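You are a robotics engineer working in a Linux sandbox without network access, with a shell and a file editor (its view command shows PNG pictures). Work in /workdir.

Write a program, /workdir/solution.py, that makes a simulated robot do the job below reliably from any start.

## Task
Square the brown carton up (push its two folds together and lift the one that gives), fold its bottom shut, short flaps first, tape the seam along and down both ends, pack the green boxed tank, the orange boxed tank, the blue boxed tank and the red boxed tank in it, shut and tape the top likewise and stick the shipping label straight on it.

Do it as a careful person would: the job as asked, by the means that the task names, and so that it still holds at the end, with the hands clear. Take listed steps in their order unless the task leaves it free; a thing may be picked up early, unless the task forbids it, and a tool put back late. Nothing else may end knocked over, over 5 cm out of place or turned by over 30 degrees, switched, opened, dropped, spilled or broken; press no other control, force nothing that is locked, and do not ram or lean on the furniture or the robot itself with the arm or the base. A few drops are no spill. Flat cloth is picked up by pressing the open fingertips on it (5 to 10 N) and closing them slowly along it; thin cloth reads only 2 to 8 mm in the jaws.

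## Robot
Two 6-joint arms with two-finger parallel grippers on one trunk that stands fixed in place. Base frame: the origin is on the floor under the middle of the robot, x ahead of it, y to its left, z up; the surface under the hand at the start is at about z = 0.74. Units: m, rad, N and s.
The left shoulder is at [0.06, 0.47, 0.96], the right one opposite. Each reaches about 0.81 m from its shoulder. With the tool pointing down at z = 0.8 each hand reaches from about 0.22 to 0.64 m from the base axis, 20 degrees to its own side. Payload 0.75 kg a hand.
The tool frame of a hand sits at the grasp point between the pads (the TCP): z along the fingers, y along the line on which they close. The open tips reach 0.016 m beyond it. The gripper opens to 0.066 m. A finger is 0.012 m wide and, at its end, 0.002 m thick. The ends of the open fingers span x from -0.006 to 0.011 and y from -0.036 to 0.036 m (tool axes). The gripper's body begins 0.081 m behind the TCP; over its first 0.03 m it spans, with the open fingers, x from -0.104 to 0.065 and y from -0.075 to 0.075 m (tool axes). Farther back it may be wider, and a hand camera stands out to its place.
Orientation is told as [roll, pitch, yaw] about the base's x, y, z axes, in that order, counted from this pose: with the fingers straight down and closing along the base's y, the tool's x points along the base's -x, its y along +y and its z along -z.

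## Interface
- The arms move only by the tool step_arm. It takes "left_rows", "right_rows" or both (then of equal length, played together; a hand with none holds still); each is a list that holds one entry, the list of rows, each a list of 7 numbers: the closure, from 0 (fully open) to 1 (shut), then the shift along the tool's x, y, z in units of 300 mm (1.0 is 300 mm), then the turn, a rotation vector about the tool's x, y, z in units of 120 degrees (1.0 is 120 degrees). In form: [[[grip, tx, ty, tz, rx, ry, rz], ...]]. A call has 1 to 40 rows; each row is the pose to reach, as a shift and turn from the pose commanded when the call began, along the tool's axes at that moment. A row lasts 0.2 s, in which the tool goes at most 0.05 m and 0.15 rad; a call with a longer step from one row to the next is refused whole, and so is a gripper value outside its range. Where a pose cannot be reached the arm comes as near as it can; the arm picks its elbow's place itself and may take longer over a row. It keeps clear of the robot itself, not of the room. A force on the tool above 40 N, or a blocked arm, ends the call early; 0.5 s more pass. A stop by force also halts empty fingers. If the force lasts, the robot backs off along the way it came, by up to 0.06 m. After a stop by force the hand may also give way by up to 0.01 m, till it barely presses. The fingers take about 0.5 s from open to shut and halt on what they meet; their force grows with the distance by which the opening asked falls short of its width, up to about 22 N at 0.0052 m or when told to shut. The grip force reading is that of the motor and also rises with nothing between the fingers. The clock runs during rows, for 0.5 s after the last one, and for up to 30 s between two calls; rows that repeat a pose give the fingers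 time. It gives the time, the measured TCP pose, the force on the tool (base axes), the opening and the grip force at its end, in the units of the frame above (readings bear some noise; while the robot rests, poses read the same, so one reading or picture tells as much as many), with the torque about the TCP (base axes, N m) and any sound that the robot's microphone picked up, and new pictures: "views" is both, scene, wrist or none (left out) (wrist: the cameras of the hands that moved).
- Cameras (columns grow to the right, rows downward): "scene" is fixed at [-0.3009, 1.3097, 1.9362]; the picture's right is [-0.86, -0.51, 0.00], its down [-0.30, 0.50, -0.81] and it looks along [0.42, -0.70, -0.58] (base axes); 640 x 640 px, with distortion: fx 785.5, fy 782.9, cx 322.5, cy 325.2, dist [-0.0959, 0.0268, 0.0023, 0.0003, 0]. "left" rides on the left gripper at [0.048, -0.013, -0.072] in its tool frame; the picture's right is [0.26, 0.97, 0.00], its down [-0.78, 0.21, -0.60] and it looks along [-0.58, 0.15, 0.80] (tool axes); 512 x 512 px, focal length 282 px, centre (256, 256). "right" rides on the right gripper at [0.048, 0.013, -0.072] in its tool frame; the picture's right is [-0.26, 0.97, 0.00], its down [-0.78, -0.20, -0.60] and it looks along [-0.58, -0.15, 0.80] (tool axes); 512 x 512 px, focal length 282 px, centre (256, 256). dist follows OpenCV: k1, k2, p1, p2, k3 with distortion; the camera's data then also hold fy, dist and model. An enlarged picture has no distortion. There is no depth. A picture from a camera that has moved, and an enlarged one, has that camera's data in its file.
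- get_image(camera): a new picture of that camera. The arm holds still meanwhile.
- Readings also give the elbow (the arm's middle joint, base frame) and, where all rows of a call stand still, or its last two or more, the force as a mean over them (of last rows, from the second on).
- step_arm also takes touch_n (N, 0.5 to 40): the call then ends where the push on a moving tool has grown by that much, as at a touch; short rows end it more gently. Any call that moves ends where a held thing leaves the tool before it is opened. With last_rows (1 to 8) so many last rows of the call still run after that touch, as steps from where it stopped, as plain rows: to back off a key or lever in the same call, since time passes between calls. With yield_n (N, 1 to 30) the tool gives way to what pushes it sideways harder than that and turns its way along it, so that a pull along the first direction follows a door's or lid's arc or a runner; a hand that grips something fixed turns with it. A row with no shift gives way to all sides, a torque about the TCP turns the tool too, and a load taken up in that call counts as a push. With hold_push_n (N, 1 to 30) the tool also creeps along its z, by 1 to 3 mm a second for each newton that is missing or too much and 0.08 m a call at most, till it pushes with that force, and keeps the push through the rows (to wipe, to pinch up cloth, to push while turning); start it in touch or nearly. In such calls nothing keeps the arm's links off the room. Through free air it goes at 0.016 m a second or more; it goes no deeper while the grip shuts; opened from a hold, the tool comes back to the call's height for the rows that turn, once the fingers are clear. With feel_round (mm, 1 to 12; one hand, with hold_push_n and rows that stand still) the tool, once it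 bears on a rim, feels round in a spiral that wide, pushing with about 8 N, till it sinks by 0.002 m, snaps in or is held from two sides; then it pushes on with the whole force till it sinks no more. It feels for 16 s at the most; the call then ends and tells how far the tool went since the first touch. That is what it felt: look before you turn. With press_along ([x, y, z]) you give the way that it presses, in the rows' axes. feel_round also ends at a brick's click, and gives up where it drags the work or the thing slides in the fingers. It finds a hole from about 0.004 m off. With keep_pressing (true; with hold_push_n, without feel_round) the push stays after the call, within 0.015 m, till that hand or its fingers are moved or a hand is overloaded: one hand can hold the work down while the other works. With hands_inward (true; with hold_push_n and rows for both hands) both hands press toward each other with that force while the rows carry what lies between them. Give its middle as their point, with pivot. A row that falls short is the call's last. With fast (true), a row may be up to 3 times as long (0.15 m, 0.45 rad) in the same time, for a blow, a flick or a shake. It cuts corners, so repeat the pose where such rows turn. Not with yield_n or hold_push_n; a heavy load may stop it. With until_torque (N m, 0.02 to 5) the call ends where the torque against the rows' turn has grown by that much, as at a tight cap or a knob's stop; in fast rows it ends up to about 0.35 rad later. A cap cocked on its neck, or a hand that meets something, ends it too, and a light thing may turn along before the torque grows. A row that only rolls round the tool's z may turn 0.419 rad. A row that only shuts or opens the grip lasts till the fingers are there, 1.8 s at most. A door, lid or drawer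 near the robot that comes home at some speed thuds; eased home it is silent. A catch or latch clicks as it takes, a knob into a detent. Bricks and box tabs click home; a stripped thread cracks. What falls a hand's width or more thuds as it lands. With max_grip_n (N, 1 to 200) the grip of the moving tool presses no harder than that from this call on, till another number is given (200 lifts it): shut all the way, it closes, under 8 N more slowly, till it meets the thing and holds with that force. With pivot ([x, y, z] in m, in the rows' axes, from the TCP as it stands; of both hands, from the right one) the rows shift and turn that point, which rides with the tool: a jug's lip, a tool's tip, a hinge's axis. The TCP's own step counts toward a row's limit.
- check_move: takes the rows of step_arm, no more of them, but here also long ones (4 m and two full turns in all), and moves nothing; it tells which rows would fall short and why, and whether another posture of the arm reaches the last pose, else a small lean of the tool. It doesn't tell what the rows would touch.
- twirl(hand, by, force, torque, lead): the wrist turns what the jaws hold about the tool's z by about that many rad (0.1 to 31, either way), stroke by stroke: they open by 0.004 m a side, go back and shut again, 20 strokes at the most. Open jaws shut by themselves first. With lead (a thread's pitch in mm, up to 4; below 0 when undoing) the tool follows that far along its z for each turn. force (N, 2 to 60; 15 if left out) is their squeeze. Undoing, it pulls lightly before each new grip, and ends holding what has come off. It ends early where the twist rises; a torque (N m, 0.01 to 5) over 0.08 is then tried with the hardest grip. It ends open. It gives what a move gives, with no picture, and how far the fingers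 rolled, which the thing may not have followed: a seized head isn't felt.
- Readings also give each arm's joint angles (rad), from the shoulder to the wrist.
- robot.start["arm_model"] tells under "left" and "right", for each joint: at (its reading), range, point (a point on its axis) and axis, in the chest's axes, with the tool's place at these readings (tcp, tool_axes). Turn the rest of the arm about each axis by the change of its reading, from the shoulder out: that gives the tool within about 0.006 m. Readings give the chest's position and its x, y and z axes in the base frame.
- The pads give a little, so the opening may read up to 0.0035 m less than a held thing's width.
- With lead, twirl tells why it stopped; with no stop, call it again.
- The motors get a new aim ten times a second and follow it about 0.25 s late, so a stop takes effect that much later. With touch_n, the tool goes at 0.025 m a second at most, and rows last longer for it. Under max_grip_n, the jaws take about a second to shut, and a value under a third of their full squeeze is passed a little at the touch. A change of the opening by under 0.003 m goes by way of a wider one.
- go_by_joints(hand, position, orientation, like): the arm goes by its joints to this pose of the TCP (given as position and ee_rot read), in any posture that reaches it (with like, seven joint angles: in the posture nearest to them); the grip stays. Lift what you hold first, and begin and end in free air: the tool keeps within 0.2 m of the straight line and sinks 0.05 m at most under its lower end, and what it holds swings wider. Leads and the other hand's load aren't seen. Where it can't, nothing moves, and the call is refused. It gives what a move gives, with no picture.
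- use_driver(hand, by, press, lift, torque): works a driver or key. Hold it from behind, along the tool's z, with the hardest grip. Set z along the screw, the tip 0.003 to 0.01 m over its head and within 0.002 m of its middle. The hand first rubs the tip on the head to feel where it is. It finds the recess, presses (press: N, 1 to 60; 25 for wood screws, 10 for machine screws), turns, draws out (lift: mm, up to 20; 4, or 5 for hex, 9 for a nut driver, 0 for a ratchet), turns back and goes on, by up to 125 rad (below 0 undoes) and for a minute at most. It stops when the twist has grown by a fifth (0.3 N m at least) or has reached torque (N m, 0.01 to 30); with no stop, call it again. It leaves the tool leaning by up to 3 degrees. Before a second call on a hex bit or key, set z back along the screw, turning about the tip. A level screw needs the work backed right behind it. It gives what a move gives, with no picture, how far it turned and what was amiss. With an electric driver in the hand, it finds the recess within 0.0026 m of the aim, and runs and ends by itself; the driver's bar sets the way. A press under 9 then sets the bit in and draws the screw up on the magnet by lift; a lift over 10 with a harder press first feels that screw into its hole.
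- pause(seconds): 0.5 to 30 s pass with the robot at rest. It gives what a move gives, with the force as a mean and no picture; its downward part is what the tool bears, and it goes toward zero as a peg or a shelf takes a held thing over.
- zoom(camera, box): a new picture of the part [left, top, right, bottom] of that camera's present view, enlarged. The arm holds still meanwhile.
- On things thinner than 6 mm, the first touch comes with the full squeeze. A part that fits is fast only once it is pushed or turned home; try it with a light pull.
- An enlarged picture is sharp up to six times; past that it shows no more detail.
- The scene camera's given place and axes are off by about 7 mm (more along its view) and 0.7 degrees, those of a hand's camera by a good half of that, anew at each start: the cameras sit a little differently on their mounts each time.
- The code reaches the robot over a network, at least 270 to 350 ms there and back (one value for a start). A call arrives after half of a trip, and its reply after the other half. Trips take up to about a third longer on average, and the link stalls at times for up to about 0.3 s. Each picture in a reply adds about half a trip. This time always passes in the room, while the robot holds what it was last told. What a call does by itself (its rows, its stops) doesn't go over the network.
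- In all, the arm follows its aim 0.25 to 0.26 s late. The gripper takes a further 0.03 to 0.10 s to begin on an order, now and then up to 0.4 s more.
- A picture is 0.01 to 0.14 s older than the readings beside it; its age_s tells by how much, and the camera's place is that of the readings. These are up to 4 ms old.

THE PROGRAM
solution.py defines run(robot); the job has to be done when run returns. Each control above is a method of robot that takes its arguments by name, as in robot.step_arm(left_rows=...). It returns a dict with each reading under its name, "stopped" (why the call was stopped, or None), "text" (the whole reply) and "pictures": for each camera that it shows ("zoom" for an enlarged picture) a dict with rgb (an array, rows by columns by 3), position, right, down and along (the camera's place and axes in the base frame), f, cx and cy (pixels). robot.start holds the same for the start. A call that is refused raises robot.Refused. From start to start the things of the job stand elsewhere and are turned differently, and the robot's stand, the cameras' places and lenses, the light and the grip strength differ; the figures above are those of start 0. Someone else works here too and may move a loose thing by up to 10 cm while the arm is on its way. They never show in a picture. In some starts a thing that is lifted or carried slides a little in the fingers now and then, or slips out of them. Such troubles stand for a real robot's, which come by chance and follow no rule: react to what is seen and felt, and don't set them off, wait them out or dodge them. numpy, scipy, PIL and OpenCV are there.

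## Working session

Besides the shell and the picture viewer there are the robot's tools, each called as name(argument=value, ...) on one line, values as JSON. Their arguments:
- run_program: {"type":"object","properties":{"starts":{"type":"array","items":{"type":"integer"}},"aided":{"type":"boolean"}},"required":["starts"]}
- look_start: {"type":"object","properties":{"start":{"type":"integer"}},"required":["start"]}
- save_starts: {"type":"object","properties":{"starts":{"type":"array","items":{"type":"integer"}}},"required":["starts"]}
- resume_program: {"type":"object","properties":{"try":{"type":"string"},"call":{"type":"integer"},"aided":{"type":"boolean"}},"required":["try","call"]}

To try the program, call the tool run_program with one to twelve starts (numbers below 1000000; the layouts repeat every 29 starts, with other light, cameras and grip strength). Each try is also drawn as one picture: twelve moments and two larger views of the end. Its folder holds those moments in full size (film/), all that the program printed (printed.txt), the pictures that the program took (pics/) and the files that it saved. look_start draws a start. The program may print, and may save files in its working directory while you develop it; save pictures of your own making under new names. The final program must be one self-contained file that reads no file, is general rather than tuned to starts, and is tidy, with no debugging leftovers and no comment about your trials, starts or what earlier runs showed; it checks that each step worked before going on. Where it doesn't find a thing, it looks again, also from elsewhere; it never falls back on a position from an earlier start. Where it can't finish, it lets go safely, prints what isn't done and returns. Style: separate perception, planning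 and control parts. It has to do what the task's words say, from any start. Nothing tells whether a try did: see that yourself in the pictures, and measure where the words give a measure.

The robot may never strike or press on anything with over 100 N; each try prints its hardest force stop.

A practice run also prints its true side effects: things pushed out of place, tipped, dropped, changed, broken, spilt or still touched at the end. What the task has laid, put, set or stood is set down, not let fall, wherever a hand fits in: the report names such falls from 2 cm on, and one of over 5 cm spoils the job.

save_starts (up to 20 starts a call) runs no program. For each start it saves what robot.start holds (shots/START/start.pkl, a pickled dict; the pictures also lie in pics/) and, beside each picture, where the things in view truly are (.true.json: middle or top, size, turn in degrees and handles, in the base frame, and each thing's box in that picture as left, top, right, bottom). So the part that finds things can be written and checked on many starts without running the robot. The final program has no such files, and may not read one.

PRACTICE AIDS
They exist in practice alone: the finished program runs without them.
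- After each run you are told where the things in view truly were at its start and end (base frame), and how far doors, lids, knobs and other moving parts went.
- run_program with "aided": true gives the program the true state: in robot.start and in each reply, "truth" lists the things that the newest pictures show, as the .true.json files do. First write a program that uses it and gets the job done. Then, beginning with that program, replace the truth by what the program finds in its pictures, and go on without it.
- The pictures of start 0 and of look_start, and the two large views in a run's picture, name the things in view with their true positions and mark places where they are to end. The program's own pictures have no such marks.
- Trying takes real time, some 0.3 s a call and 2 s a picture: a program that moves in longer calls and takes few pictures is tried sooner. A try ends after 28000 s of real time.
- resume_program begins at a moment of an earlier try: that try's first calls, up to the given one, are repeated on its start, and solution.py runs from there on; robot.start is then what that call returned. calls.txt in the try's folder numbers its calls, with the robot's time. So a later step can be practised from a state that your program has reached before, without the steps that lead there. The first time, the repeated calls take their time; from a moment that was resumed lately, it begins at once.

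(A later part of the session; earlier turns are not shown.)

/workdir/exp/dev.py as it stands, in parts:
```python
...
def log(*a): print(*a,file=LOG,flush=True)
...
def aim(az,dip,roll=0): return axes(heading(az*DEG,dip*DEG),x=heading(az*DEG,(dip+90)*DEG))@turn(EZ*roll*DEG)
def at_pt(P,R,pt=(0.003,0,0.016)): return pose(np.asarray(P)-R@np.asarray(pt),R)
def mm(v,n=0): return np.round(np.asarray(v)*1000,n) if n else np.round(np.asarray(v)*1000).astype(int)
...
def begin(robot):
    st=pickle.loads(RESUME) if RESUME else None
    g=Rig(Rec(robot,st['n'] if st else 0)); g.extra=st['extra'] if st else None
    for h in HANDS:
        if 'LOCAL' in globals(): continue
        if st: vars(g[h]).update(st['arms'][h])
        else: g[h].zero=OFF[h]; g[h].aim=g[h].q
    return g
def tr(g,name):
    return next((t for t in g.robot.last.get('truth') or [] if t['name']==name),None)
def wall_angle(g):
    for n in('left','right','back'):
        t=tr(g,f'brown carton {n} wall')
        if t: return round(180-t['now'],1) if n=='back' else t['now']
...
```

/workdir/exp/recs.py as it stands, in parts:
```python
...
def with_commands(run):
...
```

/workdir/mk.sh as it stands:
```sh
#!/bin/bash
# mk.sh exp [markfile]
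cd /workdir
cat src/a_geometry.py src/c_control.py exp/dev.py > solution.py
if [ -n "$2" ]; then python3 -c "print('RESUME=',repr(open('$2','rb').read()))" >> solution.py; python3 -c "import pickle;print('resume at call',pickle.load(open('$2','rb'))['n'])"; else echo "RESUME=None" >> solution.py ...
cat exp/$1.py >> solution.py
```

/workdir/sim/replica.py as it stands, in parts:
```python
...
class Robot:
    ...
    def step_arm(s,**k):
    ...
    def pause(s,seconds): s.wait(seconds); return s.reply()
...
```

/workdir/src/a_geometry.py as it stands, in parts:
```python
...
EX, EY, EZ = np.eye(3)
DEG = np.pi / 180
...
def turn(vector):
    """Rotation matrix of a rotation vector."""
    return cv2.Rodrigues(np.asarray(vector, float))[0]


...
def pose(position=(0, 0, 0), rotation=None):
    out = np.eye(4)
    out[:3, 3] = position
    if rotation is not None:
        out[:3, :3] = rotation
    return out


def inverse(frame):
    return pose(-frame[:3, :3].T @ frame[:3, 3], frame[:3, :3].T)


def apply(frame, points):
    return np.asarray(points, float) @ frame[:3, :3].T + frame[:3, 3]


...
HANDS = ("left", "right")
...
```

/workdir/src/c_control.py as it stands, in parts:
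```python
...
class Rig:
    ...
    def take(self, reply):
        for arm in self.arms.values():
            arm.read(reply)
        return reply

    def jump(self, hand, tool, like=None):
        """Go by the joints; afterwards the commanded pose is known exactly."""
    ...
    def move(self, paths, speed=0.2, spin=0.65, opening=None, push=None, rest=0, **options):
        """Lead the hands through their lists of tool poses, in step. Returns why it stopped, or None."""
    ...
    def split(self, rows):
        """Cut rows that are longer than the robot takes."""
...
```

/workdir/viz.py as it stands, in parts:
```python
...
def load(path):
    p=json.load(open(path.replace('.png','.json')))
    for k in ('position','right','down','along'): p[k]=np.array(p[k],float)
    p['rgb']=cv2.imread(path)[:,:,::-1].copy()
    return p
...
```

```bash
cd /workdir && cat sim/replica.py && cat loc.py
```

```text
"""My own rough MuJoCo replica of the cell, built from measurements, for designing motions."""
import mujoco,numpy as np,cv2,json,pickle,os
from scipy.spatial import ConvexHull
exec(open('/workdir/src/a_geometry.py').read())
K=np.array([62,240,210,78,37,12.0]); SAGK=np.array([43,380,330,60,150,30]); PLAY=np.array([0.003,0.011,0.009,0.002,0.002,0.003])
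MASSES=((1,0.79,(0.02,0,0.2)),(2,0.73,(0,0,0.186)),(5,0.72,(-0.008,0,0.1)))
MOUNT={"left": pose([0.0485,-0.013,-0.0725],turn([-0.5437,-0.418,1.265])),"right": pose([0.0482,0.013,-0.072],turn([-0.4476,-0.5825,1.76]))}
def S(v): return ' '.join(f'{x:.6g}' for x in np.ravel(v))
def Q(R): return S(np.roll(Rotation.from_matrix(R).as_quat(),1))
def box(name,lo,hi,extra=''):
    lo,hi=np.array(lo,float),np.array(hi,float); return f'<geom name="{name}" type="box" pos="{S((lo+hi)/2)}" size="{S(abs(hi-lo)/2)}" {extra}/>'
def arm(h,play):
    c='class="arm"'; J=lambda j:f'<joint name="{h}{j}" axis="{S(JOINT_AXIS[j])}" frictionloss="{play[j]*K[j]}" damping="{K[j]*0.08}" armature="{[.15,.15,.1,.03,.02,.01][j]}" solreffriction="0.004 1" solimpfriction="0.999 0.9999 0.001"/>'
    s=1 if h=='right' else -1
    fing=''.join(f'<body name="{h}f{k}" gravcomp="1"><joint name="{h}f{k}" type="slide" axis="0 {1-2*k} 0" range="0 0.033" armature="1" damping="150"/><geom name="{h}.finger{k}" type="mesh" mesh="finger{k}" {c} mass="0.02" priority="1" friction="1.0 0.002 0.0001" condim="4"/></body>' for k in(0,1))
    return f'''<body pos="{S(SHOULDER[h])}" gravcomp="1">{J(0)}<geom name="{h}.base" type="cylinder" size="0.05 0.03" {c} mass=".2"/>
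<body gravcomp="1">{J(1)}<geom name="{h}.upper" type="capsule" fromto="0 0 0.02 0 0 0.3" size="0.025" {c} mass=".79"/>
<body pos="{S(LINK[1])}" gravcomp="1">{J(2)}<geom name="{h}.elbow" size="0.045" {c} mass=".2"/><geom name="{h}.fore" type="capsule" fromto="0 0 0.03 0 0 0.26" size="0.028" {c} mass=".5"/>
<body pos="0 0 0.3" gravcomp="1">{J(3)}<geom name="{h}.wrist" size="0.038" {c} mass=".1"/><body gravcomp="1">{J(4)}<geom name="{h}.wrist2" type="capsule" fromto="0 0 0 0 0 0.03" size="0.03" {c} mass=".1"/>
<body name="{h}tool" pos="0 0 {HAND_LENGTH}" gravcomp="1">{J(5)}
{box(h+'.motor',(-.03,-.03,-.165),(.03,.03,-.096),c+' mass=".35"')}{box(h+'.rail',(-.02,-.075,-.096),(.02,.075,-.072),c+' mass=".1"')}
{box(h+'.bracket',(-.104,-.024,-.137),(-.06,.024,-.092),c+' mass=".05"')}{box(h+'.strut',(-.06,-.012,-.137),(-.03,.012,-.115),c+' mass=".01"')}{box(h+'.cam',(.041,s*.015-.012,-.092),(.065,s*.015+.012,-.068),c+' mass=".01"')}{fing}
</body></body></body></body></body></body>'''.replace('class="arm"',f'class="arm" contype="{2 if s>0 else 4}" conaffinity="{5 if s>0 else 3}"')
def wall(name,L,H,inner,P):
    """frame: x along the wall from its hinge, y inward, z up"""
    m=lambda a:f'class="card" mass="{a*P["density"]}"'; out=box('carton.'+name,(0,-.003,-H),(L,0,H),m(L*2*H))
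    for e,s in(('top',1),('bottom',-1)):
        out+=f'<body name="{name} {e}" pos="0 0 {s*H}"><joint name="{name} {e}" axis="{-s} 0 0" range="{P["flap_range"]}" stiffness="{P["kflap"]*L}" damping="{0.03*L}" frictionloss="{P["fr"]*L}" armature="2e-5"/>'+box(f'carton.{name}-{e}',(.003,-.003,0),(L-.003,0,s*.0795),m(L*.08))+'</body>'
    return out+inner
def carton(T,P):
    hinge=lambda n,s:f'<joint name="{n}" axis="0 0 {s}" ref="{np.pi/2}" range="{2*DEG} {P["wall_max"]*DEG}" stiffness="{P["kwall"] if n=="w0" else 0}" frictionloss="{P["fr"]*.38 if n=="w0" else 0}" damping="0.004" armature="1e-4"/>'
    R=turn(EZ*np.pi/2); nest=lambda n,j,s,L,inner:f'<body name="{n}" pos="{L} 0 0" quat="{Q(R)}">{hinge(j,s)}{inner}</body>'
    x=nest('left','w0',-1,.25,wall('left',.16,.047,nest('back','w1',1,.16,wall('back',.25,.0505,nest('right','w2',-1,.25,wall('right',.16,.047,'',P)),P)),P))
    return f'<body name="front" pos="{S(T[:3,3])}" quat="{Q(T[:3,:3])}"><freejoint/>'+wall('front',.25,.0505,x,P)+'</body>'
PARAMS=dict(density=0.52,kwall=0.21,kflap=0.55,fr=0.04,keep=0.6,flap_range='-2.2 3.0',wall_max=178,mu=0.35,mu_card=0.4)
def layout(n):
    p=f'/workdir/sim/layouts.json'; return json.load(open(p))[str(n)]
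class Robot:
    class Refused(Exception): pass
    def __init__(s,n=0,seed=0,noise=1.0,**over):
        P=s.P=dict(PARAMS,**over); L=s.L=layout(n); rng=s.rng=np.random.default_rng(seed); rx,ry=L['room']
        free=lambda name,c,yaw,g:f'<body name="{name}" pos="{S(c)}" quat="{Q(turn(EZ*yaw*DEG))}"><freejoint/>{g}</body>'
        c,yaw=L['carton']; R=turn(EZ*(yaw+90)*DEG)@np.c_[EY,EZ,EX]; T=pose(np.array([c[0],c[1],.7431])-.125*R[:,0],R); th0=2*DEG
        if 'at' in P:   # x, y, yaw, turn about the long axis (0 lying, 90 bottom up, -90 upright), wall angle
            x,y,yaw,tip,th0=P['at']; th0*=DEG; R=turn(EZ*(yaw+90)*DEG)@turn(EY*tip*DEG)@np.c_[EY,EZ,EX]
            T=pose(np.array([x,y,{0:.7431,90:.8701,-90:.7936}[tip]])-.125*R[:,0]-(tip!=0)*.08*R[:,1],R)
        cols=dict(green='.2 .45 .15 1',orange='.9 .5 .1 1',blue='.1 .3 .7 1',red='.7 .15 .12 1')
        things=''.join(free('tank '+k,[*v[0][:2],.7611],v[1],box('tank.'+k,(-.0575,-.026,-.021),(.0575,.026,.021),f'mass=".08" rgba="{cols[k]}"')) for k,v in L['tanks'].items())
        things+=free('gun',[*L['gun'][0][:2],.7691],L['gun'][1],box('gun.handle',(-.1535,-.0295,-.015),(-.031,-.0075,.015),'mass=".06" rgba=".7 .1 .1 1"')+box('gun.plate',(-.041,-.04,-.029),(.08,.021,-.027),'mass=".05" rgba=".8 .8 .8 1"')+box('gun.plate2',(.08,-.055,-.029),(.14,-.03,-.027),'mass=".02" rgba=".8 .8 .8 1"')+'<geom name="gun.roll" type="cylinder" pos=".031 .009 0" size=".0535 .025" mass=".19" rgba=".7 .45 .15 1"/><geom name="gun.roller" type="cylinder" pos=".141 -.05 0" size=".012 .026" mass=".02" rgba=".1 .1 .1 1" priority="2" friction=".15"/>'+box('gun.blade',(.128,-.03,-.025),(.131,-.025,.025),'mass=".003"'))
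        lc,ly=L['label']; d=heading((ly+90)*DEG)
        things+=free('feeder',[*(np.array(lc)+.026*d)[:2],.7776],ly+90,box('feeder',(-.059,-.06,-.0375),(.059,.06,.0375),'mass=".6" rgba=".12 .13 .16 1"')+box('label',(-.083,-.038,.037),(.031,.038,.038),'mass=".001" rgba="1 1 1 1"'))
        st=box('table',(.24+rx,-.53+ry-.1,.70),(.78+rx,.5+ry,.74),'rgba=".6 .66 .72 1"')+box('stand',(-.2,-.65,.7),(.19,.65,.83),'rgba=".2 .2 .2 1"')+box('wall',(.8+rx,-1,.7),(.82+rx,1,1.2),'rgba=".85 .85 .8 1"')
        st+=f'<geom name="leaflet" type="box" pos="{.655+rx} {.26+ry} .873" size=".003 .21 .149" euler="0 0.47 0" rgba=".95 .95 .9 1"/>'
        fv=lambda k:S([[x,(1-2*k)*y,z] for z,xs,t in((.016,(-.002,.008),.002),(-.03,(-.019,.019),.022),(-.05,(-.027,.027),.0255),(-.072,(-.02,.02),.0255)) for x in xs for y in(0,t)])
        s.play={h:PLAY*(1+noise*rng.normal(0,.15,6)) for h in HANDS}; s.err={h:noise*rng.normal(0,.002,6) for h in HANDS}
        xml=f'''<mujoco><compiler angle="radian"/><option timestep="0.001" integrator="implicitfast" cone="elliptic" impratio="10"><flag multiccd="enable"/></option>
<default><geom friction="{P['mu']}" solref="0.003 1" solimp="0.97 0.995 0.0005"/><default class="arm"><geom rgba=".25 .25 .27 1" friction=".5"/></default><default class="card"><geom rgba=".72 .55 .35 1" friction="{min(P['mu'],P['mu_card'])}"/></default></default>
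<asset><mesh name="finger0" vertex="{fv(0)}"/><mesh name="finger1" vertex="{fv(1)}"/></asset>
<worldbody>{st}{things}{carton(T,P)}{''.join(arm(h,s.play[h]) for h in HANDS)}</worldbody>
<contact>{''.join(f'<exclude body1="{a}" body2="{b}"/>' for a,b in(('front','right'),('front','back'),('left','right')))}{''.join(f'<exclude body1="{h}f0" body2="{h}f1"/>' for h in HANDS)}</contact>
<equality><joint joint1="w1" joint2="w0" solref=".002 1" solimp=".999 .9999 .001"/><joint joint1="w2" joint2="w0" solref=".002 1" solimp=".999 .9999 .001"/>{''.join(f'<joint joint1="{h}f0" joint2="{h}f1" solref=".003 1" solimp=".99 .999 .001"/>' for h in HANDS)}</equality>
<actuator>{''.join(''.join(f'<position joint="{h}{j}" kp="{K[j]}"/>' for j in range(6))+''.join(f'<position joint="{h}f{k}" kp="8460" forcerange="-22 22"/>' for k in(0,1)) for h in HANDS)}</actuator></mujoco>'''
        m=s.m=mujoco.MjModel.from_xml_string(xml); d=s.d=mujoco.MjData(m)
        s.adr={h:m.joint(h+'0').qposadr[0] for h in HANDS}; s.dof={h:m.joint(h+'0').dofadr[0] for h in HANDS}
        s.flaps=[f'{w} {e}' for e in('bottom','top') for w in('front','left','back','right')]
        s.creases=np.array([m.joint(n).qposadr[0] for n in['w0']+s.flaps]); m.qpos_spring[s.creases]=0; m.qpos_spring[s.creases[0]]=th0+(.085*np.cos(th0)/P['kwall'] if 'at' in P and P['at'][3]==0 else 0)
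        for n in('w0','w1','w2'): d.joint(n).qpos=th0
        for i,(n,a) in enumerate(zip(s.flaps,P.get('flaps',[]))):
            d.joint(n).qpos=a*DEG; m.qpos_spring[s.creases[i+1]]=a*DEG
            if i<P.get('taped',0): m.joint(n).stiffness=30
        s.qc={}; s.cmd={}; s.grip={h:0 for h in HANDS}
        for h in HANDS:
            s.qc[h]=P['q0'][h] if 'q0' in P else joints_from_reading(h,L['q'][h]); s.cmd[h]=forward(h,s.qc[h]); d.qpos[s.adr[h]:s.adr[h]+8]=[*(s.qc[h]+s.err[h]),.033,.033]
        s.queue=[]; s.touched={}; s.frames=[]; s.hulls={}; s.hook=None; s.wait(0.5); d.time=0; s.frames=[]; s.first={t['id']:t for t in s.truth()}; s.start=s.reply()
        s.start['pictures']={}
    def tick(s):
        m,d=s.m,s.d; s.queue.append({h:(s.qc[h].copy(),s.grip[h]) for h in HANDS}); now=s.queue[0]
        if len(s.queue)>8: s.queue.pop(0)
        for i,h in enumerate(HANDS):
            q,c=now[h]; d.ctrl[8*i:8*i+8]=[*(q+s.err[h]),*[.033*(1-c)-(.003 if c>=1 else 0)]*2]
            if len(s.frames)==0 or round(d.time/.02)%5==0:
                F=link_frames(h,q); t=np.zeros(6)
                for l,ms,cc in MASSES:
                    p=apply(F[l],cc)
                    for j in range(1,l+1): r=p-F[j][:3,3]; a=F[j][:3,:3]@JOINT_AXIS[j]; t[j]+=9.81*ms*(r[0]*a[1]-r[1]*a[0])
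                d.qfrc_applied[s.dof[h]:s.dof[h]+6]=t*K/SAGK
        mujoco.mj_step(m,d,20)
        a=d.qpos[s.creases]; r=m.qpos_spring[s.creases]; k=s.P['keep']
        m.qpos_spring[s.creases]=np.clip(np.where(a>0,np.maximum(r,k*a),np.minimum(r,k*a)),a-1.3,a+1.3)
        for g1,g2 in d.contact.geom[d.contact.dist<0]:
            s.touched.setdefault((g1,g2),[]).append(d.time)
        if round(d.time/.02)%10==0: s.frames.append((d.time,d.qpos.copy()))
        if s.hook: s.hook(s)
    def wait(s,t):
        for _ in range(round(t/.02)): s.tick()
    def q(s,h): return s.d.qpos[s.adr[h]:s.adr[h]+6]-s.err[h]
    def wrench(s,h):
        F=link_frames(h,s.q(h)); ax=np.array([F[j][:3,:3]@JOINT_AXIS[j] for j in range(6)]); J=np.c_[np.cross(ax,F[-1][:3,3]-np.array([f[:3,3] for f in F[:6]])),ax]
        t=(s.d.qfrc_actuator+s.d.qfrc_applied+s.d.qfrc_damper)[s.dof[h]:s.dof[h]+6]; return -np.linalg.solve(J.T@J+1e-5*np.eye(6),J.T@t)
    def body(s,n): b=s.d.body(n); return pose(b.xpos,b.xmat.reshape(3,3))
    def truth(s):
        def one(name,id,T,**k): return dict(name=name,id=id,centre=T[:3,3].round(3).tolist(),yaw=round(np.arctan2(T[1,0],T[0,0])/DEG),tilt=round(np.arccos(np.clip(T[2,2],-1,1))/DEG),pose=T,**k)
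        F=s.body('front'); th=round(s.d.joint('w0').qpos[0]/DEG,1)
        out=[one('brown carton','carton',F@pose([.125,-.0015,0],np.c_[-EX,EZ,EY]))]
        for w,L in(('left',.16),('back',.25),('right',.16)): out.append(dict(name=f'brown carton {w} wall',id=w,now=round(180-th,1) if w=='back' else th,centre=apply(s.body(w),[L/2,-.0015,0]).tolist(),axis=(-F[:3,2]).tolist()))
        for n in s.flaps:
            L=.25 if n[0] in'fb' else .16; B=s.body(n); out.append(dict(name=f'brown carton {n} flap',id=n,now=round(s.d.joint(n).qpos[0]/DEG,1),pivot=apply(B,[L/2,0,0]).tolist()))
        G=s.body('gun'); out.append(one('red tape gun','gun',G,handles=[apply(G,[-.0935,-.018,0]).tolist()]))
        out+=[one('boxed tank',k,s.body('tank '+k)) for k in s.L['tanks']]; out.append(one('shipping label','label',s.body('feeder')@pose([-.026,0,.0375],turn(-EZ*np.pi/2))))
        return out
    def reply(s,stopped=None):
        r=dict(stopped=stopped,text='',time=round(s.d.time,1),truth=s.truth())
        for h in HANDS:
            T=forward(h,s.q(h)); w=s.wrench(h)
            r.update({h+'_position':T[:3,3].tolist(),h+'_ee_rot':rotation_to_reading(T[:3,:3]),h+'_joint angles':np.round(joints_to_reading(h,s.q(h)),3).tolist(),h+'_ft_force':w[:3].round(1).tolist(),h+'_wrist_torque':w[3:].round(2).tolist(),h+'_width':round(s.d.qpos[s.adr[h]+6:s.adr[h]+8].sum(),4),h+'_grasp_force':0})
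        return r
    def solve(s,h,T,near):
        q,sp=nearest_posture(h,T,near); lim=np.minimum(q-JOINT_LOW,JOINT_HIGH-q)
        if sp<0 or lim.min()<0: s.bad(h,'REACH' if sp<0 else f'LIMIT{lim.argmin()}')
        return np.clip(q,JOINT_LOW,JOINT_HIGH)
    def bad(s,h,w): s.touched.setdefault((h,w),[]).append(s.d.time)
    def glide(s,to,t):
        a={h:s.qc[h] for h in to}; n=round(t/.02)
        for i in range(n):
            for h in to: s.qc[h]=a[h]+(to[h]-a[h])*(i+1)/n
            s.tick()
    def step_arm(s,**k):
        s.wait(.16); hs=[h for h in HANDS if h+'_rows' in k]; c0=dict(s.cmd); stopped=None
        for h in hs:
            if 'max_grip_n' in k: f=min(22,k['max_grip_n']); i=8*HANDS.index(h)+6; s.m.actuator_forcerange[i:i+2]=[-f,22]
        for i in range(len(k[hs[0]+'_rows'][0])):
            to={}; t=.2
            for h in hs:
                r=np.array(k[h+'_rows'][0][i]); T=c0[h]@pose(r[1:4]*.3,turn(r[4:]*120*DEG)); dd,da=apart(T,s.cmd[h])
                if dd>.0501 or da>.1501: raise s.Refused('step')
                to[h]=s.solve(h,T,s.qc[h]); jump=np.abs(to[h]-s.qc[h]).max(); t=max(t,jump/2)
                if jump>0.5: s.bad(h,'WHIRL')
                if r[0]!=s.grip[h] and dd<1e-4: t=.6
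                s.cmd[h]=T; s.grip[h]=r[0]
            s.glide(to,t)
            if max(np.linalg.norm(s.wrench(h)[:3]) for h in hs)>40:
                stopped='the force on the tool passed its limit'
                for h in hs: s.qc[h]=s.q(h).copy(); s.cmd[h]=forward(h,s.qc[h])
                break
        s.wait(.5); r=s.reply(stopped); s.wait(.16); return r
    def go_by_joints(s,hand,position,orientation,like=None):
        T=pose(position,rotation_from_reading(orientation)); q=s.solve(hand,T,joints_from_reading(hand,like)); s.cmd[hand]=T
        s.glide({hand:q},max(1.2,np.abs(q-s.qc[hand]).max()/1.2)); s.wait(.8); return s.reply()
    def pause(s,seconds): s.wait(seconds); return s.reply()
    def get_image(s,camera,box=None):
        r=s.reply(); r['pictures']={n:dict(rgb=np.zeros((512,512,3),np.uint8),f=282,cx=256,cy=256) for n in(camera,'zoom')}; return r
    zoom=get_image
    # ---- reports and drawing
    def report(s):
        out={}
        for (a,b),ts in s.touched.items():
            if not isinstance(a,str):
                a,b=sorted([s.m.geom(a).name,s.m.geom(b).name]); ga,gb=a.split('.')[0],b.split('.')[0]
                if ga==gb=='carton' or ('table' in(a,b) and not {ga,gb}&set(HANDS)) or ('finger' in b and ga in('carton','gun')): continue
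                if ga in('carton','gun') and gb not in HANDS: a=ga
            out.setdefault(f'{a}~{b}',[]).extend(ts)
        print('CONTACTS',*[f'{k}@{min(v):.1f}-{max(v):.1f}' for k,v in sorted(out.items(),key=lambda kv:min(kv[1]))])
        print('MOVED',*[f"{t['id']} {1000*np.linalg.norm(np.subtract(t['centre'],s.first[t['id']]['centre'])):.0f}" for t in s.truth() if 'yaw' in t and np.linalg.norm(np.subtract(t['centre'],s.first[t['id']]['centre']))>.004])
    def hull(s,g):
        if g not in s.hulls:
            m=s.m; z=m.geom_size[g]; t=m.geom_type[g]; A=np.arange(10)*np.pi/5
            if t==6: V=np.array([[x,y,w] for x in(-1,1) for y in(-1,1) for w in(-1,1)])*z
            elif t==7: i=m.geom_dataid[g]; V=m.mesh_vert[m.mesh_vertadr[i]:][:m.mesh_vertnum[i]].astype(float)
            else:
                rings=[(1,z[1])] if t==5 else [(1,z[1]*(t==3)+.3*z[0]),(.5,z[1]*(t==3)+.9*z[0])]
                V=np.array([[r*z[0]*np.cos(a),r*z[0]*np.sin(a),w*h] for a in A for r,h in rings for w in(-1,1)])
            E=np.unique(ConvexHull(V).equations.round(4),axis=0); s.hulls[g]=(V,[(e,np.where(abs(V@e[:3]+e[3])<3e-4)[0]) for e in E])
        return s.hulls[g]
    def draw(s,time,az=0,el=35,at=(.42,0,.86),span=.8,n=400):
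        t,q=min(s.frames,key=lambda f:abs(f[0]-time)); d=mujoco.MjData(s.m); d.qpos=q; mujoco.mj_kinematics(s.m,d)
        R=axes(heading(az*DEG,el*DEG),y=-EZ-.01*heading(az*DEG)); im=np.full((n,n,3),235,np.uint8); Z=np.full((n,n),9.,np.float32); sc=n/span; light=unit([-.3,-.5,-.8])
        for g in range(s.m.ngeom):
            name=s.m.geom(g).name
            if name=='wall' or (name=='stand' and el<20 and abs(az)<60) or (name=='leaflet' and abs(az)>110): continue
            V,faces=s.hull(g); G=R.T@d.geom_xmat[g].reshape(3,3); W=V@G.T+R.T@(d.geom_xpos[g]-at); px=W[:,:2]*sc+n/2
            for e,idx in faces:
                nn=G@e[:3]
                if nn[2]>-1e-2: continue
                P=cv2.convexHull(px[idx].round().astype(np.int32))[:,0]; lo=np.clip(P.min(0),0,n); hi=np.clip(P.max(0)+1,0,n)
                if (hi<=lo).any(): continue
                M=np.zeros((hi[1]-lo[1],hi[0]-lo[0]),np.uint8); cv2.fillConvexPoly(M,P-lo,1)
                if s.m.geom_type[g]>=6: cv2.polylines(M,[P-lo],True,2)
                v,u=np.mgrid[lo[1]:hi[1],lo[0]:hi[0]]; p=W[idx[0]]; z=np.clip(p[2]-(nn[0]*((u-n/2)/sc-p[0])+nn[1]*((v-n/2)/sc-p[1]))/nn[2],W[idx,2].min(),W[idx,2].max())
                zz=Z[lo[1]:hi[1],lo[0]:hi[0]]; ok=(M>0)&(z<zz); zz[ok]=z[ok]; col=s.m.geom_rgba[g][2::-1]*255*(.55+.6*max(0,nn@light))
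                im[lo[1]:hi[1],lo[0]:hi[0]][ok]=np.clip(np.where(M[ok][:,None]==2,col*.55,col),0,255)
        cv2.putText(im,f'{t:.1f}',(3,14),0,.5,(0,0,200)); return im
    def film(s,times,cols=4,n=360,out='/tmp/m.png',views=({},)):
        ims=[s.draw(t,n=n,**v) for v in views for t in times]
        while len(ims)%cols: ims.append(0*ims[0])
        cv2.imwrite(out,np.vstack([np.hstack(ims[i:i+cols]) for i in range(0,len(ims),cols)]))
#!/usr/bin/env python3
"""loc.py [layout] [key=value..]: run solution.py on the local replica; t=1,2,3 draws those times; v=az,el,span"""
import sys,os,time,traceback; sys.path.insert(0,'/workdir/sim')
import replica,numpy as np
kw=dict(a.split('=') for a in sys.argv[1:] if '=' in a); pos=[a for a in sys.argv[1:] if '=' not in a]
times=kw.pop('t',None); views=kw.pop('v','20,35,0.8'); cols=int(kw.pop('cols',4)); px=int(kw.pop('n',330)); quiet=kw.pop('q',None); src=kw.pop('src','/workdir/solution.py')
d=f'/tmp/loc{os.getpid()}'; os.makedirs(d,exist_ok=True); os.chdir(d)
S={'LOCAL':True}; exec(compile(open(src).read(),src,'exec'),S)
kw={k:eval(v) for k,v in kw.items()}
if S.get('RESUME'): kw['q0']={h:a['aim'] for h,a in S['pickle'].loads(S['RESUME'])['arms'].items()}
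r=replica.Robot(int(pos[0]) if pos else 0,**kw); t0=time.time()
try: S['run'](r)
except Exception: traceback.print_exc(limit=-3)
if os.path.exists('log.txt'): os.system(f"sed 's/  */ /g' log.txt | tail -n {quiet or 200}")
r.report(); print(f'sim {r.d.time:.0f}s wall {time.time()-t0:.0f}s'); os.system(f'rm -r {d}')
if times:
    T=np.linspace(*eval(times.replace(':',','))) if ':' in times else eval('['+times+']')
    r.film(T,cols,px,views=[dict(zip(('az','el','span'),eval(v))) for v in views.split('/')])
```

```bash
cd /workdir && cat exp/pop2.py exp/v3.py exp/sq6.py; cat camview.py; ls start0/pics pics; cat runs/027_start0/log.txt
```

```text
def run(robot):
    g=begin(robot); u=EY
    def st(t): c=tr(g,'brown carton'); log(g.robot.n,t,'th',wall_angle(g),'z',c['centre'][2],c['tilt'],*[f"{mm(apply(g[h].tool,[.003,0,.016]),1)[1:]} F{g[h].force[1:]}" for h in HANDS])
    st('start'); R0=g['right'].goal; L0=shifted(g['left'].goal,[0,0,-.001])
    g.move({'left':L0,'right':R0},push={'left':-3*u,'right':3*u}); st(3)
    g.move({'right':shifted(R0,[0,0.002,.015])},speed=.02); st('up')
    for f in (4.5,6,7.5,9,11,13,15,18):
        g.move({h:g[h].goal for h in HANDS},push={'left':-f*u,'right':f*u},rest=2); st(f)
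        if wall_angle(g)>10: break
    for f in (9,6,4,2,0):
        g.move({h:g[h].goal for h in HANDS},push={'left':-f*u,'right':f*u},rest=2); st(f)
    g.move({'right':shifted(g['right'].goal,[0,-0.008,0])},speed=.01); st('off')
OVER=140
def run(robot):
    g=begin(robot)
    c=tr(g,'brown carton'); M=pose([*c['centre'][:2],0],turn(EZ*(c['yaw']+90)*DEG)); u=M[:3,1]
    def pts(tag=''):
        c=tr(g,'brown carton') or {}
        log(g.robot.n,g.robot.time,tag,'th',wall_angle(g),*[f"{mm(apply(g[h].tool,[.003,0,.016]))} F{g[h].force.round()}" for h in HANDS],c.get('centre'),c.get('yaw'),c.get('tilt'))
    def L(y,z,dip=72): return M@at_pt([0,y,z],aim(-90,dip,180),[0.008,0,0.016])
    def Rr(y,z,beta=3,s=0): return M@at_pt([0,y,z],aim(90,70+beta,0),[-0.002-s*np.sin(20*DEG),0,0.016-s*np.cos(20*DEG)])
    W=0.066
    th0=25.4; yb=-0.125
    Cw=apply(M,[-.05,yb-.16*np.cos(th0*DEG),.743+.16*np.sin(th0*DEG)])
    def zoom_on(h,P,half=45):
        d=apply(inverse(g[h].tool@CAMERA_MOUNT[h]),P); c=np.clip(256+282*d[:2]/d[2],half,512-half).astype(int).tolist(); look(g,h,[c[0]-half,c[1]-half,c[0]+half,c[1]+half])
    g.jump('right',view_pose('right',Cw,90,80,.14,90),like=g['right'].aim); zoom_on('right',Cw)
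    g.jump('right',view_pose('right',Cw,60,35,.15,90),like=g['right'].aim); zoom_on('right',Cw)
    Aw=apply(M,[-.05,.125,.743])
    g.jump('left',view_pose('left',Aw,-90,75,.17,-90),like=g['left'].aim); zoom_on('left',Aw)
    g.move({'left':shifted(g['left'].goal,[0,0,.1])}); g.jump('left',L(0.15,0.90))
    def arc(a,beta=3,s=0.002,dy=0):
        return Rr(yb+dy-0.163*np.cos(a*DEG)-0.003*np.sin(a*DEG),0.743+0.161*np.sin(a*DEG),beta,s)
    g.move({'right':[shifted(arc(th0,s=.009,dy=-.025),[0,0,.04]),arc(th0,s=.009,dy=-.025)]})
    g.move({'left':L(0.135,0.755)}); g.move({'left':L(0.135,0.740)},speed=0.02)
    yl=apply(inverse(M)@g['left'].tool,[0.008,0,0.016])[1]; yb=yl-0.253
    g.move({'right':arc(th0,s=.009)},speed=.03); pts('in')
    g.move({'right':[arc(a,s=.009) for a in np.linspace(th0,70,8)]},speed=0.05,push={'right':3*u}); g['right'].push=0*u
    pts(70); mark(g,'th70',dict(M=M,yb=yb))
    g.move({'right':[arc(72,s=.015),arc(74,s=.02,dy=-.01),arc(74,s=.02,dy=-.03)],'left':[L(yl,.746),L(yl-.01,.748),L(yl-.03,.75,56)]},speed=0.06); pts(74)
    g.move({'right':[arc(85,-9,.02,-.04),arc(96,-12,.02,-.04)],'left':[L(yl-.04,.752,50),L(yl-.04,.753,48)]},speed=0.05,spin=.4); pts(96)
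    C=np.array([0,yb-.04-.003,.906])
    def tips(a,b,a_=96,dip=58):
        o=C+0.16*np.array([0,-np.cos(a_*DEG),np.sin(a_*DEG)-1]); a,b=np.array([0,*a]),np.array([0,*b])
        y=b-a; y[0]=-np.sqrt((W+.002)**2-y@y); y=unit(y); z=heading(np.pi/2,dip*DEG); z=unit(z-y*(y@z))
        y*=-np.sign(aim(90,dip,0)[0,1])
        return M@at_pt(o+(a+b)/2,axes(z,y=y))
    side,out,over,top=(-.006,-.018),(-.015,-.0),(.0,.016),(.018,-.002)
    g.move({'right':[tips(side,side),tips(side,out),tips(side,over),tips(side,(.02,.01)),tips(side,top)]},speed=0.03,spin=.4); g.move({'right':g['right'].goal},push={'right':-10*EZ}); pts('press'); mark(g,'press',dict(M=M,yb=yb))
    g.move({'left':[L(yl-.01,.77,50),L(yl+.04,.84,55),L(yl+.1,.90,60),L(yl+.17,.92,60)],'right':[tips(out,top),tips(over,top),tips((.02,.01),top),tips(top,top)]},spin=.4); pts('left off')
    g.move({'right':[tips(top,top,a) for a in np.linspace(100,110,3)]},speed=0.06); pts(110)
    g.move({'right':[tips(top,top,a) for a in np.linspace(112,OVER,10)]},speed=0.06,push={'right':0*u}); pts('over'); shot(g); mark(g,'over',dict(M=M,yb=yb))
    g.move({'right':[tips(top,top,a) for a in np.linspace(OVER,90,10)]},speed=0.06); pts('back')
    g.move({'right':shifted(g['right'].goal,[0,0,.012])},speed=0.01);g.move({'right':shifted(g['right'].goal,[0,-.03,.05])}); pts('rest'); g.robot.pause(seconds=5); pts('rest');g.robot.pause(seconds=15); pts('rest'); shot(g); mark(g,'rest',dict(M=M))
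def run(robot):
    g=begin(robot)
    c=tr(g,'brown carton'); M=pose([*c['centre'][:2],0],turn(EZ*(c['yaw']+90)*DEG)); u=M[:3,1]
    R={'left':aim(-90,72,180),'right':aim(90,73,0)}; pt={'left':[0.008,0,0.016],'right':[-0.002,0,0.016]}
    X=-0.003
    def T(h,y,z): return M@at_pt([X,y,z],R[h],pt[h])
    def pts(tag=''):
        c=tr(g,'brown carton'); log(g.robot.n,tag,*[f"{mm(apply(g[h].tool,pt[h]),1)} F{g[h].force.round()}" for h in HANDS]); state(g)
    g.jump('left',T('left',0.133,0.80)); g.jump('right',T('right',-0.295,0.80))
    g.move({'left':T('left',0.133,0.75),'right':T('right',-0.295,0.752)})
    g.move({'left':T('left',0.133,0.740),'right':T('right',-0.295,0.7445)},speed=0.02); pts('down')
    yl=apply(inverse(M)@g['left'].tool,pt['left'])[1]
    g.move({'right':T('right',yl-0.408,0.746)},speed=0.03); pts('in')
    g.move({h:g[h].goal for h in HANDS},push={'left':-u*18,'right':u*20}); pts('push')
    yl=apply(inverse(M)@g['left'].tool,pt['left'])[1]; yb=yl-0.25
    last=2
    for th,f in ((10,20),(18,8),(30,3),(45,1),(60,0),(75,0),(90,0)):
        path=[T('right',yb-0.16*np.cos(a*DEG)-0.003*np.sin(a*DEG),0.743+0.16*np.sin(a*DEG)-0.003-0.012*(a/90)**2) for a in np.linspace(last,th,4)[1:]]; last=th
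        g.move({'right':path,'left':[g['left'].goal]*3},speed=0.04,push={'right':f*u,'left':-0.9*f*u}); pts(th)
        if th in(45,90): shot(g); mark(g,f'th{th}',dict(yb=yb))
    g.robot.pause(seconds=2); pts('held')
    g.move({'right':shifted(g['right'].goal,[0,-0.03,-0.003])},speed=0.02); pts('back 30')
    g.move({'right':shifted(g['right'].goal,[0,-0.04,-0.013])},speed=0.02); pts('back 70')
    g.move({'right':shifted(g['right'].goal,[0,-0.05,-0.04])},speed=0.03); pts('back 120')
    g.robot.pause(seconds=3); shot(g)
#!/usr/bin/env python3
"""camview.py cols size [run]: log + upright montage of the pictures taken with look()/shot()"""
import sys,glob,os,re; sys.path.insert(0,'/workdir/exp')
from recs import *
run=sys.argv[3] if len(sys.argv)>3 else os.path.basename(sorted(glob.glob('/workdir/runs/*'))[-1])
os.system('date +%T'); print(re.sub(' +',' ',open(f'/workdir/runs/{run}/log.txt').read()))
cols,size=int(sys.argv[1]),int(sys.argv[2]); ims=[]
for c in cams(run):
    im=cv2.resize(c['rgb'][:,:,::-1],(size,size),interpolation=cv2.INTER_AREA)
    if c.get('cam') is not None:
        up=c['cam'][2,:2]; k=int(round(np.arctan2(up[0],-up[1])/(np.pi/2))); im=np.rot90(im,k).copy()
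    cv2.putText(im,str(c['n']),(3,14),0,0.5,(0,255,255)); ims.append(im)
while len(ims)%cols: ims.append(0*ims[0])
if ims: cv2.imwrite('/tmp/m.png',np.vstack([np.hstack(ims[i:i+cols]) for i in range(0,len(ims),cols)]))
pics:

start0/pics:
000_left.json
000_left.png
000_right.json
000_right.png
000_scene.json
000_scene.png
0 start th 5.3 z 0.745 1 [211.9 741.9] F[2.2 1.3] [-214.3  761.5] F[-1.3  1.9]
1 3 th 5.2 z 0.745 1 [211.1 742.4] F[ 5.7 -0.6] [-214.3  760.7] F[-5.4 -0.9]
2 up th 5.2 z 0.75 4 [212.6 742.1] F[ 6.1 -0.4] [-211.7  777.5] F[-6.4 -3.3]
3 4.5 th 5.2 z 0.751 4 [212.1 742.6] F[ 7.  -0.4] [-211.3  779.3] F[-7.2 -3.2]
4 6 th 5.2 z 0.751 4 [212.1 743. ] F[ 8.1 -0.1] [-211.5  779. ] F[-9.2 -4.1]
5 7.5 th 5.2 z 0.751 4 [212.3 743. ] F[10.9 -0.5] [-210.9  780.5] F[-8.8 -1.8]
6 9 th 5.2 z 0.752 4 [212.3 743. ] F[13.3 -1.6] [-210.4  780.5] F[-11.8  -2.1]
7 11 th 16.3 z 0.743 1 [211.6 743.6] F[13.4 -0.3] [-208.5  781.6] F[-12.4  -1.2]
8 9 th 16.4 z 0.743 1 [212.3 743. ] F[11.9 -1.5] [-208.2  782.5] F[-10.2  -2.2]
9 6 th 16.4 z 0.743 1 [212.6 742.9] F[ 9.5 -1.7] [-207.9  782.7] F[-6.6 -2.3]
10 4 th 15.6 z 0.743 1 [212.7 743.2] F[ 6.4 -1.7] [-208.  783.] F[-4.9 -1.7]
11 2 th 15.0 z 0.744 1 [212.  743.5] F[ 4.5 -0.9] [-208.9  783. ] F[-3.4 -2. ]
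12 0 th 10.5 z 0.748 3 [213.1 744.5] F[ 4.2 -0.8] [-209.2  783. ] F[-1.3 -1.8]
13 off th 2.0 z 0.742 0 [211.6 744.4] F[ 1.6 -1. ] [-215.8  779.9] F[ 3.3 -2. ]
```

View /workdir/start0/pics/000_scene.png

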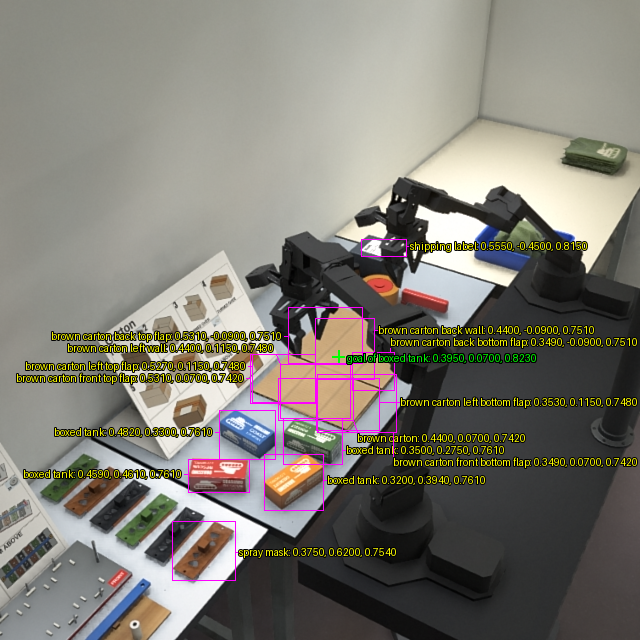

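```bash
cd /workdir && cat exp/recs.py | head -30; python3 - <<'E'
import sys; sys.path.insert(0,'exp')
from recs import *
import glob,os,pickle
seen=set()
for r in sorted(glob.glob('runs/*')):
    try: f=open(r+'/rec.pkl','rb')
    except: continue
    while True:
        try: d=pickle.load(f)
        except EOFError: break
        if d.get('stopped') and 'touch' not in d['stopped']:
            a=d['args']; 
            print(r[5:8],d['n'],d['stopped'][:200] if d['stopped'][:25] not in seen else d['stopped'][:25],{h:(len(a[h][0]),np.round(np.array(a[h][0][-1][1:4])*300)) for h in a if 'rows' in h},d['left_ft_force'],d['right_ft_force']); seen.add(d['stopped'][:25])
E
sed 's/  */ /g' runs/025_start0/log.txt | cut -c1-170 | head -30; python3 -c "
import json
for k,v in json.load(open('sim/layouts.json')).items(): print(k,v['room'],v['carton'],v['gun'],v['label'])"
```

```text
import pickle,numpy as np
exec(open('/workdir/src/a_geometry.py').read()); exec(open('/workdir/src/c_control.py').read())
np.set_printoptions(precision=4,suppress=True,linewidth=200)
def recs(run):
    f=open(f'/workdir/runs/{run}/rec.pkl','rb'); out=[]
    while True:
        try:
            x=pickle.load(f); out+=x if isinstance(x,list) else [x]
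        except EOFError: return out
def with_commands(run):
    cmd={h:None for h in HANDS}
    for r in recs(run):
        a=r.get('args',{}); moved=[]
        if 'cmd' in r and 'tag' in r:
            if r.get('stopped'): return
            if r['tag'] in('move','joints'): r['n']=0; yield r,r['cmd'],list(HANDS)
            continue
        if r.get('call')=='go_by_joints':
            cmd[a['hand']]=pose(a['position'],rotation_from_reading(a['orientation'])); moved=[a['hand']]
        elif r.get('call')=='step_arm':
            for h in HANDS:
                if h+'_rows' in a:
                    row=np.array(a[h+'_rows'][0][-1]); moved.append(h)
                    if cmd[h] is not None: cmd[h]=cmd[h]@pose(row[1:4]*.3,turn(row[4:]*120*DEG))
                    if r.get('stopped') or 'hold_push_n' in a: cmd[h]=None
            if 'back' in r['text']: cmd={h:None for h in HANDS}
        yield r,dict(cmd),moved
def cams(run):
    f=open(f'/workdir/runs/{run}/cams.pkl','rb'); out=[]
    while True:
table {'left': np.float64(0.7408672018697229), 'right': np.float64(0.7438826155753401)} [array([-12. , 7.3, 15.7]), array([-5.1, 0.7, 11.4])]
 STOP 14 stopped in row 1 (right hand): the arm was blocked (hand on something outside); the commanded pose is now the 
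16 dl 72 dr 82 hr 0.004 was 2.0 [5.5 5. ] 416.0 2.0(F14,-13) 2.0(F20,-19) [ 6.4 14.6]
 STOP 28 stopped in row 1 (right hand): the arm was blocked (hand on something outside); the commanded pose is now the 
30 dl 66 dr 82 hr 0.004 was 2.0 [6. 2.1] 416.2 2.0(F13,-10) 2.0(F18,-16) 2.0(F25,-23) [ 9.2 13.8]
 STOP 42 stopped in row 1 (right hand): the arm was blocked (hand on something outside); the commanded pose is now the 
44 dl 60 dr 82 hr 0.004 was 2.0 [ 6.7 -1.8] 417.1 2.0(F10,-11) 2.0(F16,-15) 2.0(F22,-22) [10.3 5.9]
 STOP 56 stopped in row 1 (right hand): the arm was blocked (hand on something outside); the commanded pose is now the 
58 dl 66 dr 68 hr 0.0055 was 2.0 [6.1 4.6] 414.9 2.0(F10,-8) 2.0(F15,-16) 2.0(F23,-22) [ 6.9 15.7]
 STOP 61 stopped in row 1 (right hand): the arm was blocked (hand on something outside); the commanded pose is now the 
 STOP 63 stopped in row 7 (right hand): the arm was blocked (hand on something outside); the commanded pose is now the 
 STOP 71 stopped in row 2 (right hand): the arm was blocked (hand on something outside); the commanded pose is now the 
71 dl 72 dr 68 hr 0.0086 was 2.0 [ 8.7 15.2] 372.5 2.0(F0,16) 2.0(F2,11) 2.0(F0,6) 2.0(F2,-2) 2.0(F2,-0) [16.4 26.7]
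 STOP 72 stopped in row 3 (right hand): the arm was blocked (hand on something outside); the commanded pose is now the 
 STOP 74 stopped in row 1 (right hand): the arm was blocked (hand on something outside); the commanded pose is now the 
 STOP 76 stopped in row 6 (right hand): the arm was blocked (hand on something outside); the commanded pose is now the 
 STOP 84 stopped in row 2 (right hand): the arm was blocked (hand on something outside); the commanded pose is now the 
84 dl 66 dr 68 hr 0.0086 was 2.0 [ 9.4 16.6] 370.1 2.0(F3,15) 2.0(F4,10) 2.0(F4,3) 2.0(F1,-1) 2.0(F1,-2) [16. 33.6]
 STOP 85 stopped in row 2 (right hand): the arm was blocked (hand on something outside); the commanded pose is now the 
 STOP 87 stopped in row 1 (right hand): the arm was blocked (hand on something outside); the commanded pose is now the 
 STOP 89 stopped in row 7 (right hand): the arm was blocked (hand on something outside); the commanded pose is now the 
97 dl 66 dr 68 hr 0.0105 was 2.0 [ 9.2 17.7] 371.1 2.0(F3,12) 2.0(F-0,5) 2.0(F0,0) 2.0(F0,-1) 2.0(F1,-0) [17.3 34.2]
112 dl 60 dr 68 hr 0.0086 was 2.0 [7.8 9.9] 412.3 2.0(F3,-0) 2.0(F4,0) 2.0(F4,0) 2.0(F3,0) 2.0(F2,-1) [14. 28.9]
2.0
0 [0.0, 0.0] [[0.44, 0.07, 0.742], -90.0] [[0.459, -0.316, 0.769], 2.0] [[0.555, -0.45, 0.815], -90.0]
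1 [0.05, -0.05] [[0.43, 0.015, 0.742], -75.0] [[0.509, -0.366, 0.769], 2] [[0.602, -0.51, 0.815], -105.0]
2 [0, -0.05] [[0.462, 0.034, 0.742], -101.0] [[0.459, -0.366, 0.769], 2] [[0.596, -0.482, 0.815], -89.0]
3 [0.05, 0] [[0.441, 0.073, 0.742], -78.0] [[0.509, -0.316, 0.769], 2] [[0.721, -0.443, 0.815], -100.0]
4 [0.05, -0.1] [[0.49, -0.03, 0.742], -90.0] [[0.509, -0.41600000000000004, 0.769], 2] [[0.605, -0.55, 0.815], -90.0]
5 [0.0, 0.0] [[0.362, 0.092, 0.742], -88.0] [[0.459, -0.316, 0.769], 2] [[0.473, -0.457, 0.815], -103.0]
6 [0.05, 0] [[0.49, 0.07, 0.742], -90.0] [[0.509, -0.316, 0.769], 2] [[0.605, -0.45, 0.815], -90.0]
7 [0.0, 0.0] [[0.44, 0.07, 0.742], -90.0] [[0.459, -0.316, 0.769], 2.0] [[0.555, -0.45, 0.815], -90.0]
8 [0, 0] [[0.447, 0.01, 0.742], -87.0] [[0.459, -0.316, 0.769], 2] [[0.677, -0.507, 0.815], -104.0]
9 [0.0, 0.0] [[0.44, 0.07, 0.742], -90.0] [[0.459, -0.316, 0.769], 2] [[0.555, -0.45, 0.815], -90.0]Traceback (most recent call last):
  File "<stdin>", line 11, in <module>
AttributeError: 'list' object has no attribute 'get'
```

```bash
cd /workdir && python3 - <<'E'
import sys; sys.path.insert(0,'exp')
from recs import *
import glob,os,pickle
seen=set()
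for r in ['015_start0','024_start0','025_start0']:
    prev=None
    for d,cmd,moved in with_commands(r):
        if d['call']!='step_arm' or d['n']>45: continue
        a=d['args']; F=[np.linalg.norm(d[h+'_ft_force']) for h in HANDS]
        if d.get('stopped') or max(F)>19:
            e={h:np.round(1000*(cmd[h][:3,3]-d[h+'_position'])) for h in HANDS if cmd[h] is not None}
            print(r[:3],d['n'],(d['stopped'] or '')[:50],{h[0]:(len(a[h][0]),round(np.linalg.norm(a[h][0][0][1:4])*300)) for h in a if 'rows' in h},*e.values(),np.round(F))
            if d.get('stopped') and d['stopped'][30:45] not in seen: print('   ',d['stopped']); seen.add(d['stopped'][30:45])
E
```

```text
015 6 stopped in row 2 (right hand): the arm was blocked {'l': (2, 27), 'r': (2, 30)} [6. 1.]
    stopped in row 2 (right hand): the arm was blocked (hand on something outside); the commanded pose is now the measured one
015 7 stopped in row 5 (right hand): the arm was blocked {'r': (5, 38), 'l': (5, 28)} [2. 2.]
024 6  {'l': (1, 24), 'r': (1, 28)} [ -8. -26.   3.] [-8. 38. 13.] [21. 15.]
024 7  {'l': (1, 18), 'r': (1, 22)} [-17. -42.   6.] [-18.  57.  16.] [25. 25.]
024 8  {'r': (3, 14), 'l': (3, 1)} [-17. -43.   6.] [-15.  57.  31.] [26. 21.]
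024 9  {'r': (3, 23), 'l': (3, 22)} [ -7. -24.   3.] [-5. 39. 27.] [22. 15.]
024 11 stopped in row 11 (right hand): the arm was blocke {'r': (11, 8), 'l': (11, 5)} [4. 4.]
    stopped in row 11 (right hand): the arm was blocked (hand on something outside); the commanded pose is now the measured one
024 12 stopped in row 18 (left hand): the force on the to {'r': (18, 22), 'l': (18, 11)} [1. 4.]
    stopped in row 18 (left hand): the force on the tool passed its limit at 40 N (the readings are from after the stop); the commanded pose is now the measured one
024 13 stopped in row 8 (left hand): the force on the too {'r': (12, 14), 'l': (12, 20)} [3. 4.]
    stopped in row 8 (left hand): the force on the tool passed its limit at 44 N (the readings are from after the stop); the commanded pose is now the measured one
025 4  {'l': (4, 3), 'r': (4, 3)} [ 7. -3.  0.] [ 4. -6. -3.] [21. 13.]
025 11  {'l': (1, 21), 'r': (1, 25)} [ -7. -24.   4.] [-8. 36. 11.] [19. 16.]
025 12  {'r': (4, 14)} [ -7. -25.   4.] [-5. 38. 25.] [19. 14.]
025 13  {'l': (1, 17), 'r': (1, 19)} [-15. -40.   7.] [-12.  55.  27.] [25. 19.]
025 14 stopped in row 1 (right hand): the arm was blocked {'l': (1, 17), 'r': (1, 19)} [5. 1.]
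025 26  {'l': (1, 17), 'r': (1, 19)} [21. 17.]
025 27  {'l': (1, 17), 'r': (1, 19)} [27. 23.]
025 28 stopped in row 1 (right hand): the arm was blocked {'l': (1, 17), 'r': (1, 19)} [3. 1.]
025 41  {'l': (1, 17), 'r': (1, 19)} [23. 22.]
025 42 stopped in row 1 (right hand): the arm was blocked {'l': (1, 17), 'r': (1, 19)} [4. 1.]
025 43  {'r': (2, 37)} [16. 22.]
```

```bash
cd /workdir && cat > exp/pop3.py <<'E'
def run(robot):
    g=begin(robot)
    def st(t): c=tr(g,'brown carton'); log(g.robot.n,t,'th',wall_angle(g),'z',c['centre'][2],c['tilt'],*[f"{mm(apply(g[h].tool,[.003,0,.016]))} F{g[h].force.round()}" for h in HANDS])
    for trial,(RL,pl,dr,mode) in enumerate([(aim(-90,72,180),[.008,0,.016],80,'in'),(aim(-90,72,90),[.003,-.033,.016],80,'in'),(aim(-90,72,180),[.008,0,.016],73,'one')]):
        c=tr(g,'brown carton'); M=pose([*c['centre'][:2],0],turn(EZ*(c['yaw']+90)*DEG)); u=M[:3,1]
        if pl[1] and (RL@pl)[1]<0: pl[1]*=-1
        L=lambda y,z: M@at_pt([0,y,z],RL,pl); R=lambda y,z: M@at_pt([0,y,z],aim(90,dr,0),[-.002,0,.016])
        g.jump('left',L(.135,.79)); g.jump('right',R(-.297,.79))
        g.move({'left':L(.135,.75),'right':R(-.297,.752)}); g.move({'left':L(.135,.738),'right':R(-.297,.7435)},speed=.02)
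        yl=apply(inverse(M)@g['left'].tool,pl)[1]
        g.move({'right':R(yl-.411,.7435)},speed=.03); st('in')
        g.move({h:g[h].goal for h in HANDS},push={'left':-8*u,'right':8*u})
        g.move({'right':R(yl-.411,.76)},speed=.03); st('up')
        still=[[[0,0,0,0,0,0,0]]*20]
        for f in (20,25,30):
            if mode=='in': r=g.take(g.robot.step_arm(left_rows=still,right_rows=still,hold_push_n=f,hands_inward=True))
            else: r=g.take(g.robot.step_arm(right_rows=still,hold_push_n=f,press_along=(g['right'].command[:3,:3].T@u).tolist()))
            st(f)
            if f==20: log([l for l in r['text'].split('\n') if not l.startswith(('left_','right_','chest','time'))][:4])
            if wall_angle(g)>5 or r['stopped']: break
        g.take(g.robot.pause(seconds=1)); st('after')
        rows={}
        for h,s in(('left',1),('right',-1)):
            B=g[h].command[:3,:3].T; back=max(0,s*g[h].force@u)*.0024+.01
            rows[h+'_rows']=[[[0,*(B@(s*u*back*min(1,k/5)+EZ*.008*max(0,k-5))/.3).tolist(),0,0,0] for k in range(1,11)]]
        g.take(g.robot.step_arm(**rows)); st('away')
E
./mk.sh pop3
```

```text
(no output)
```

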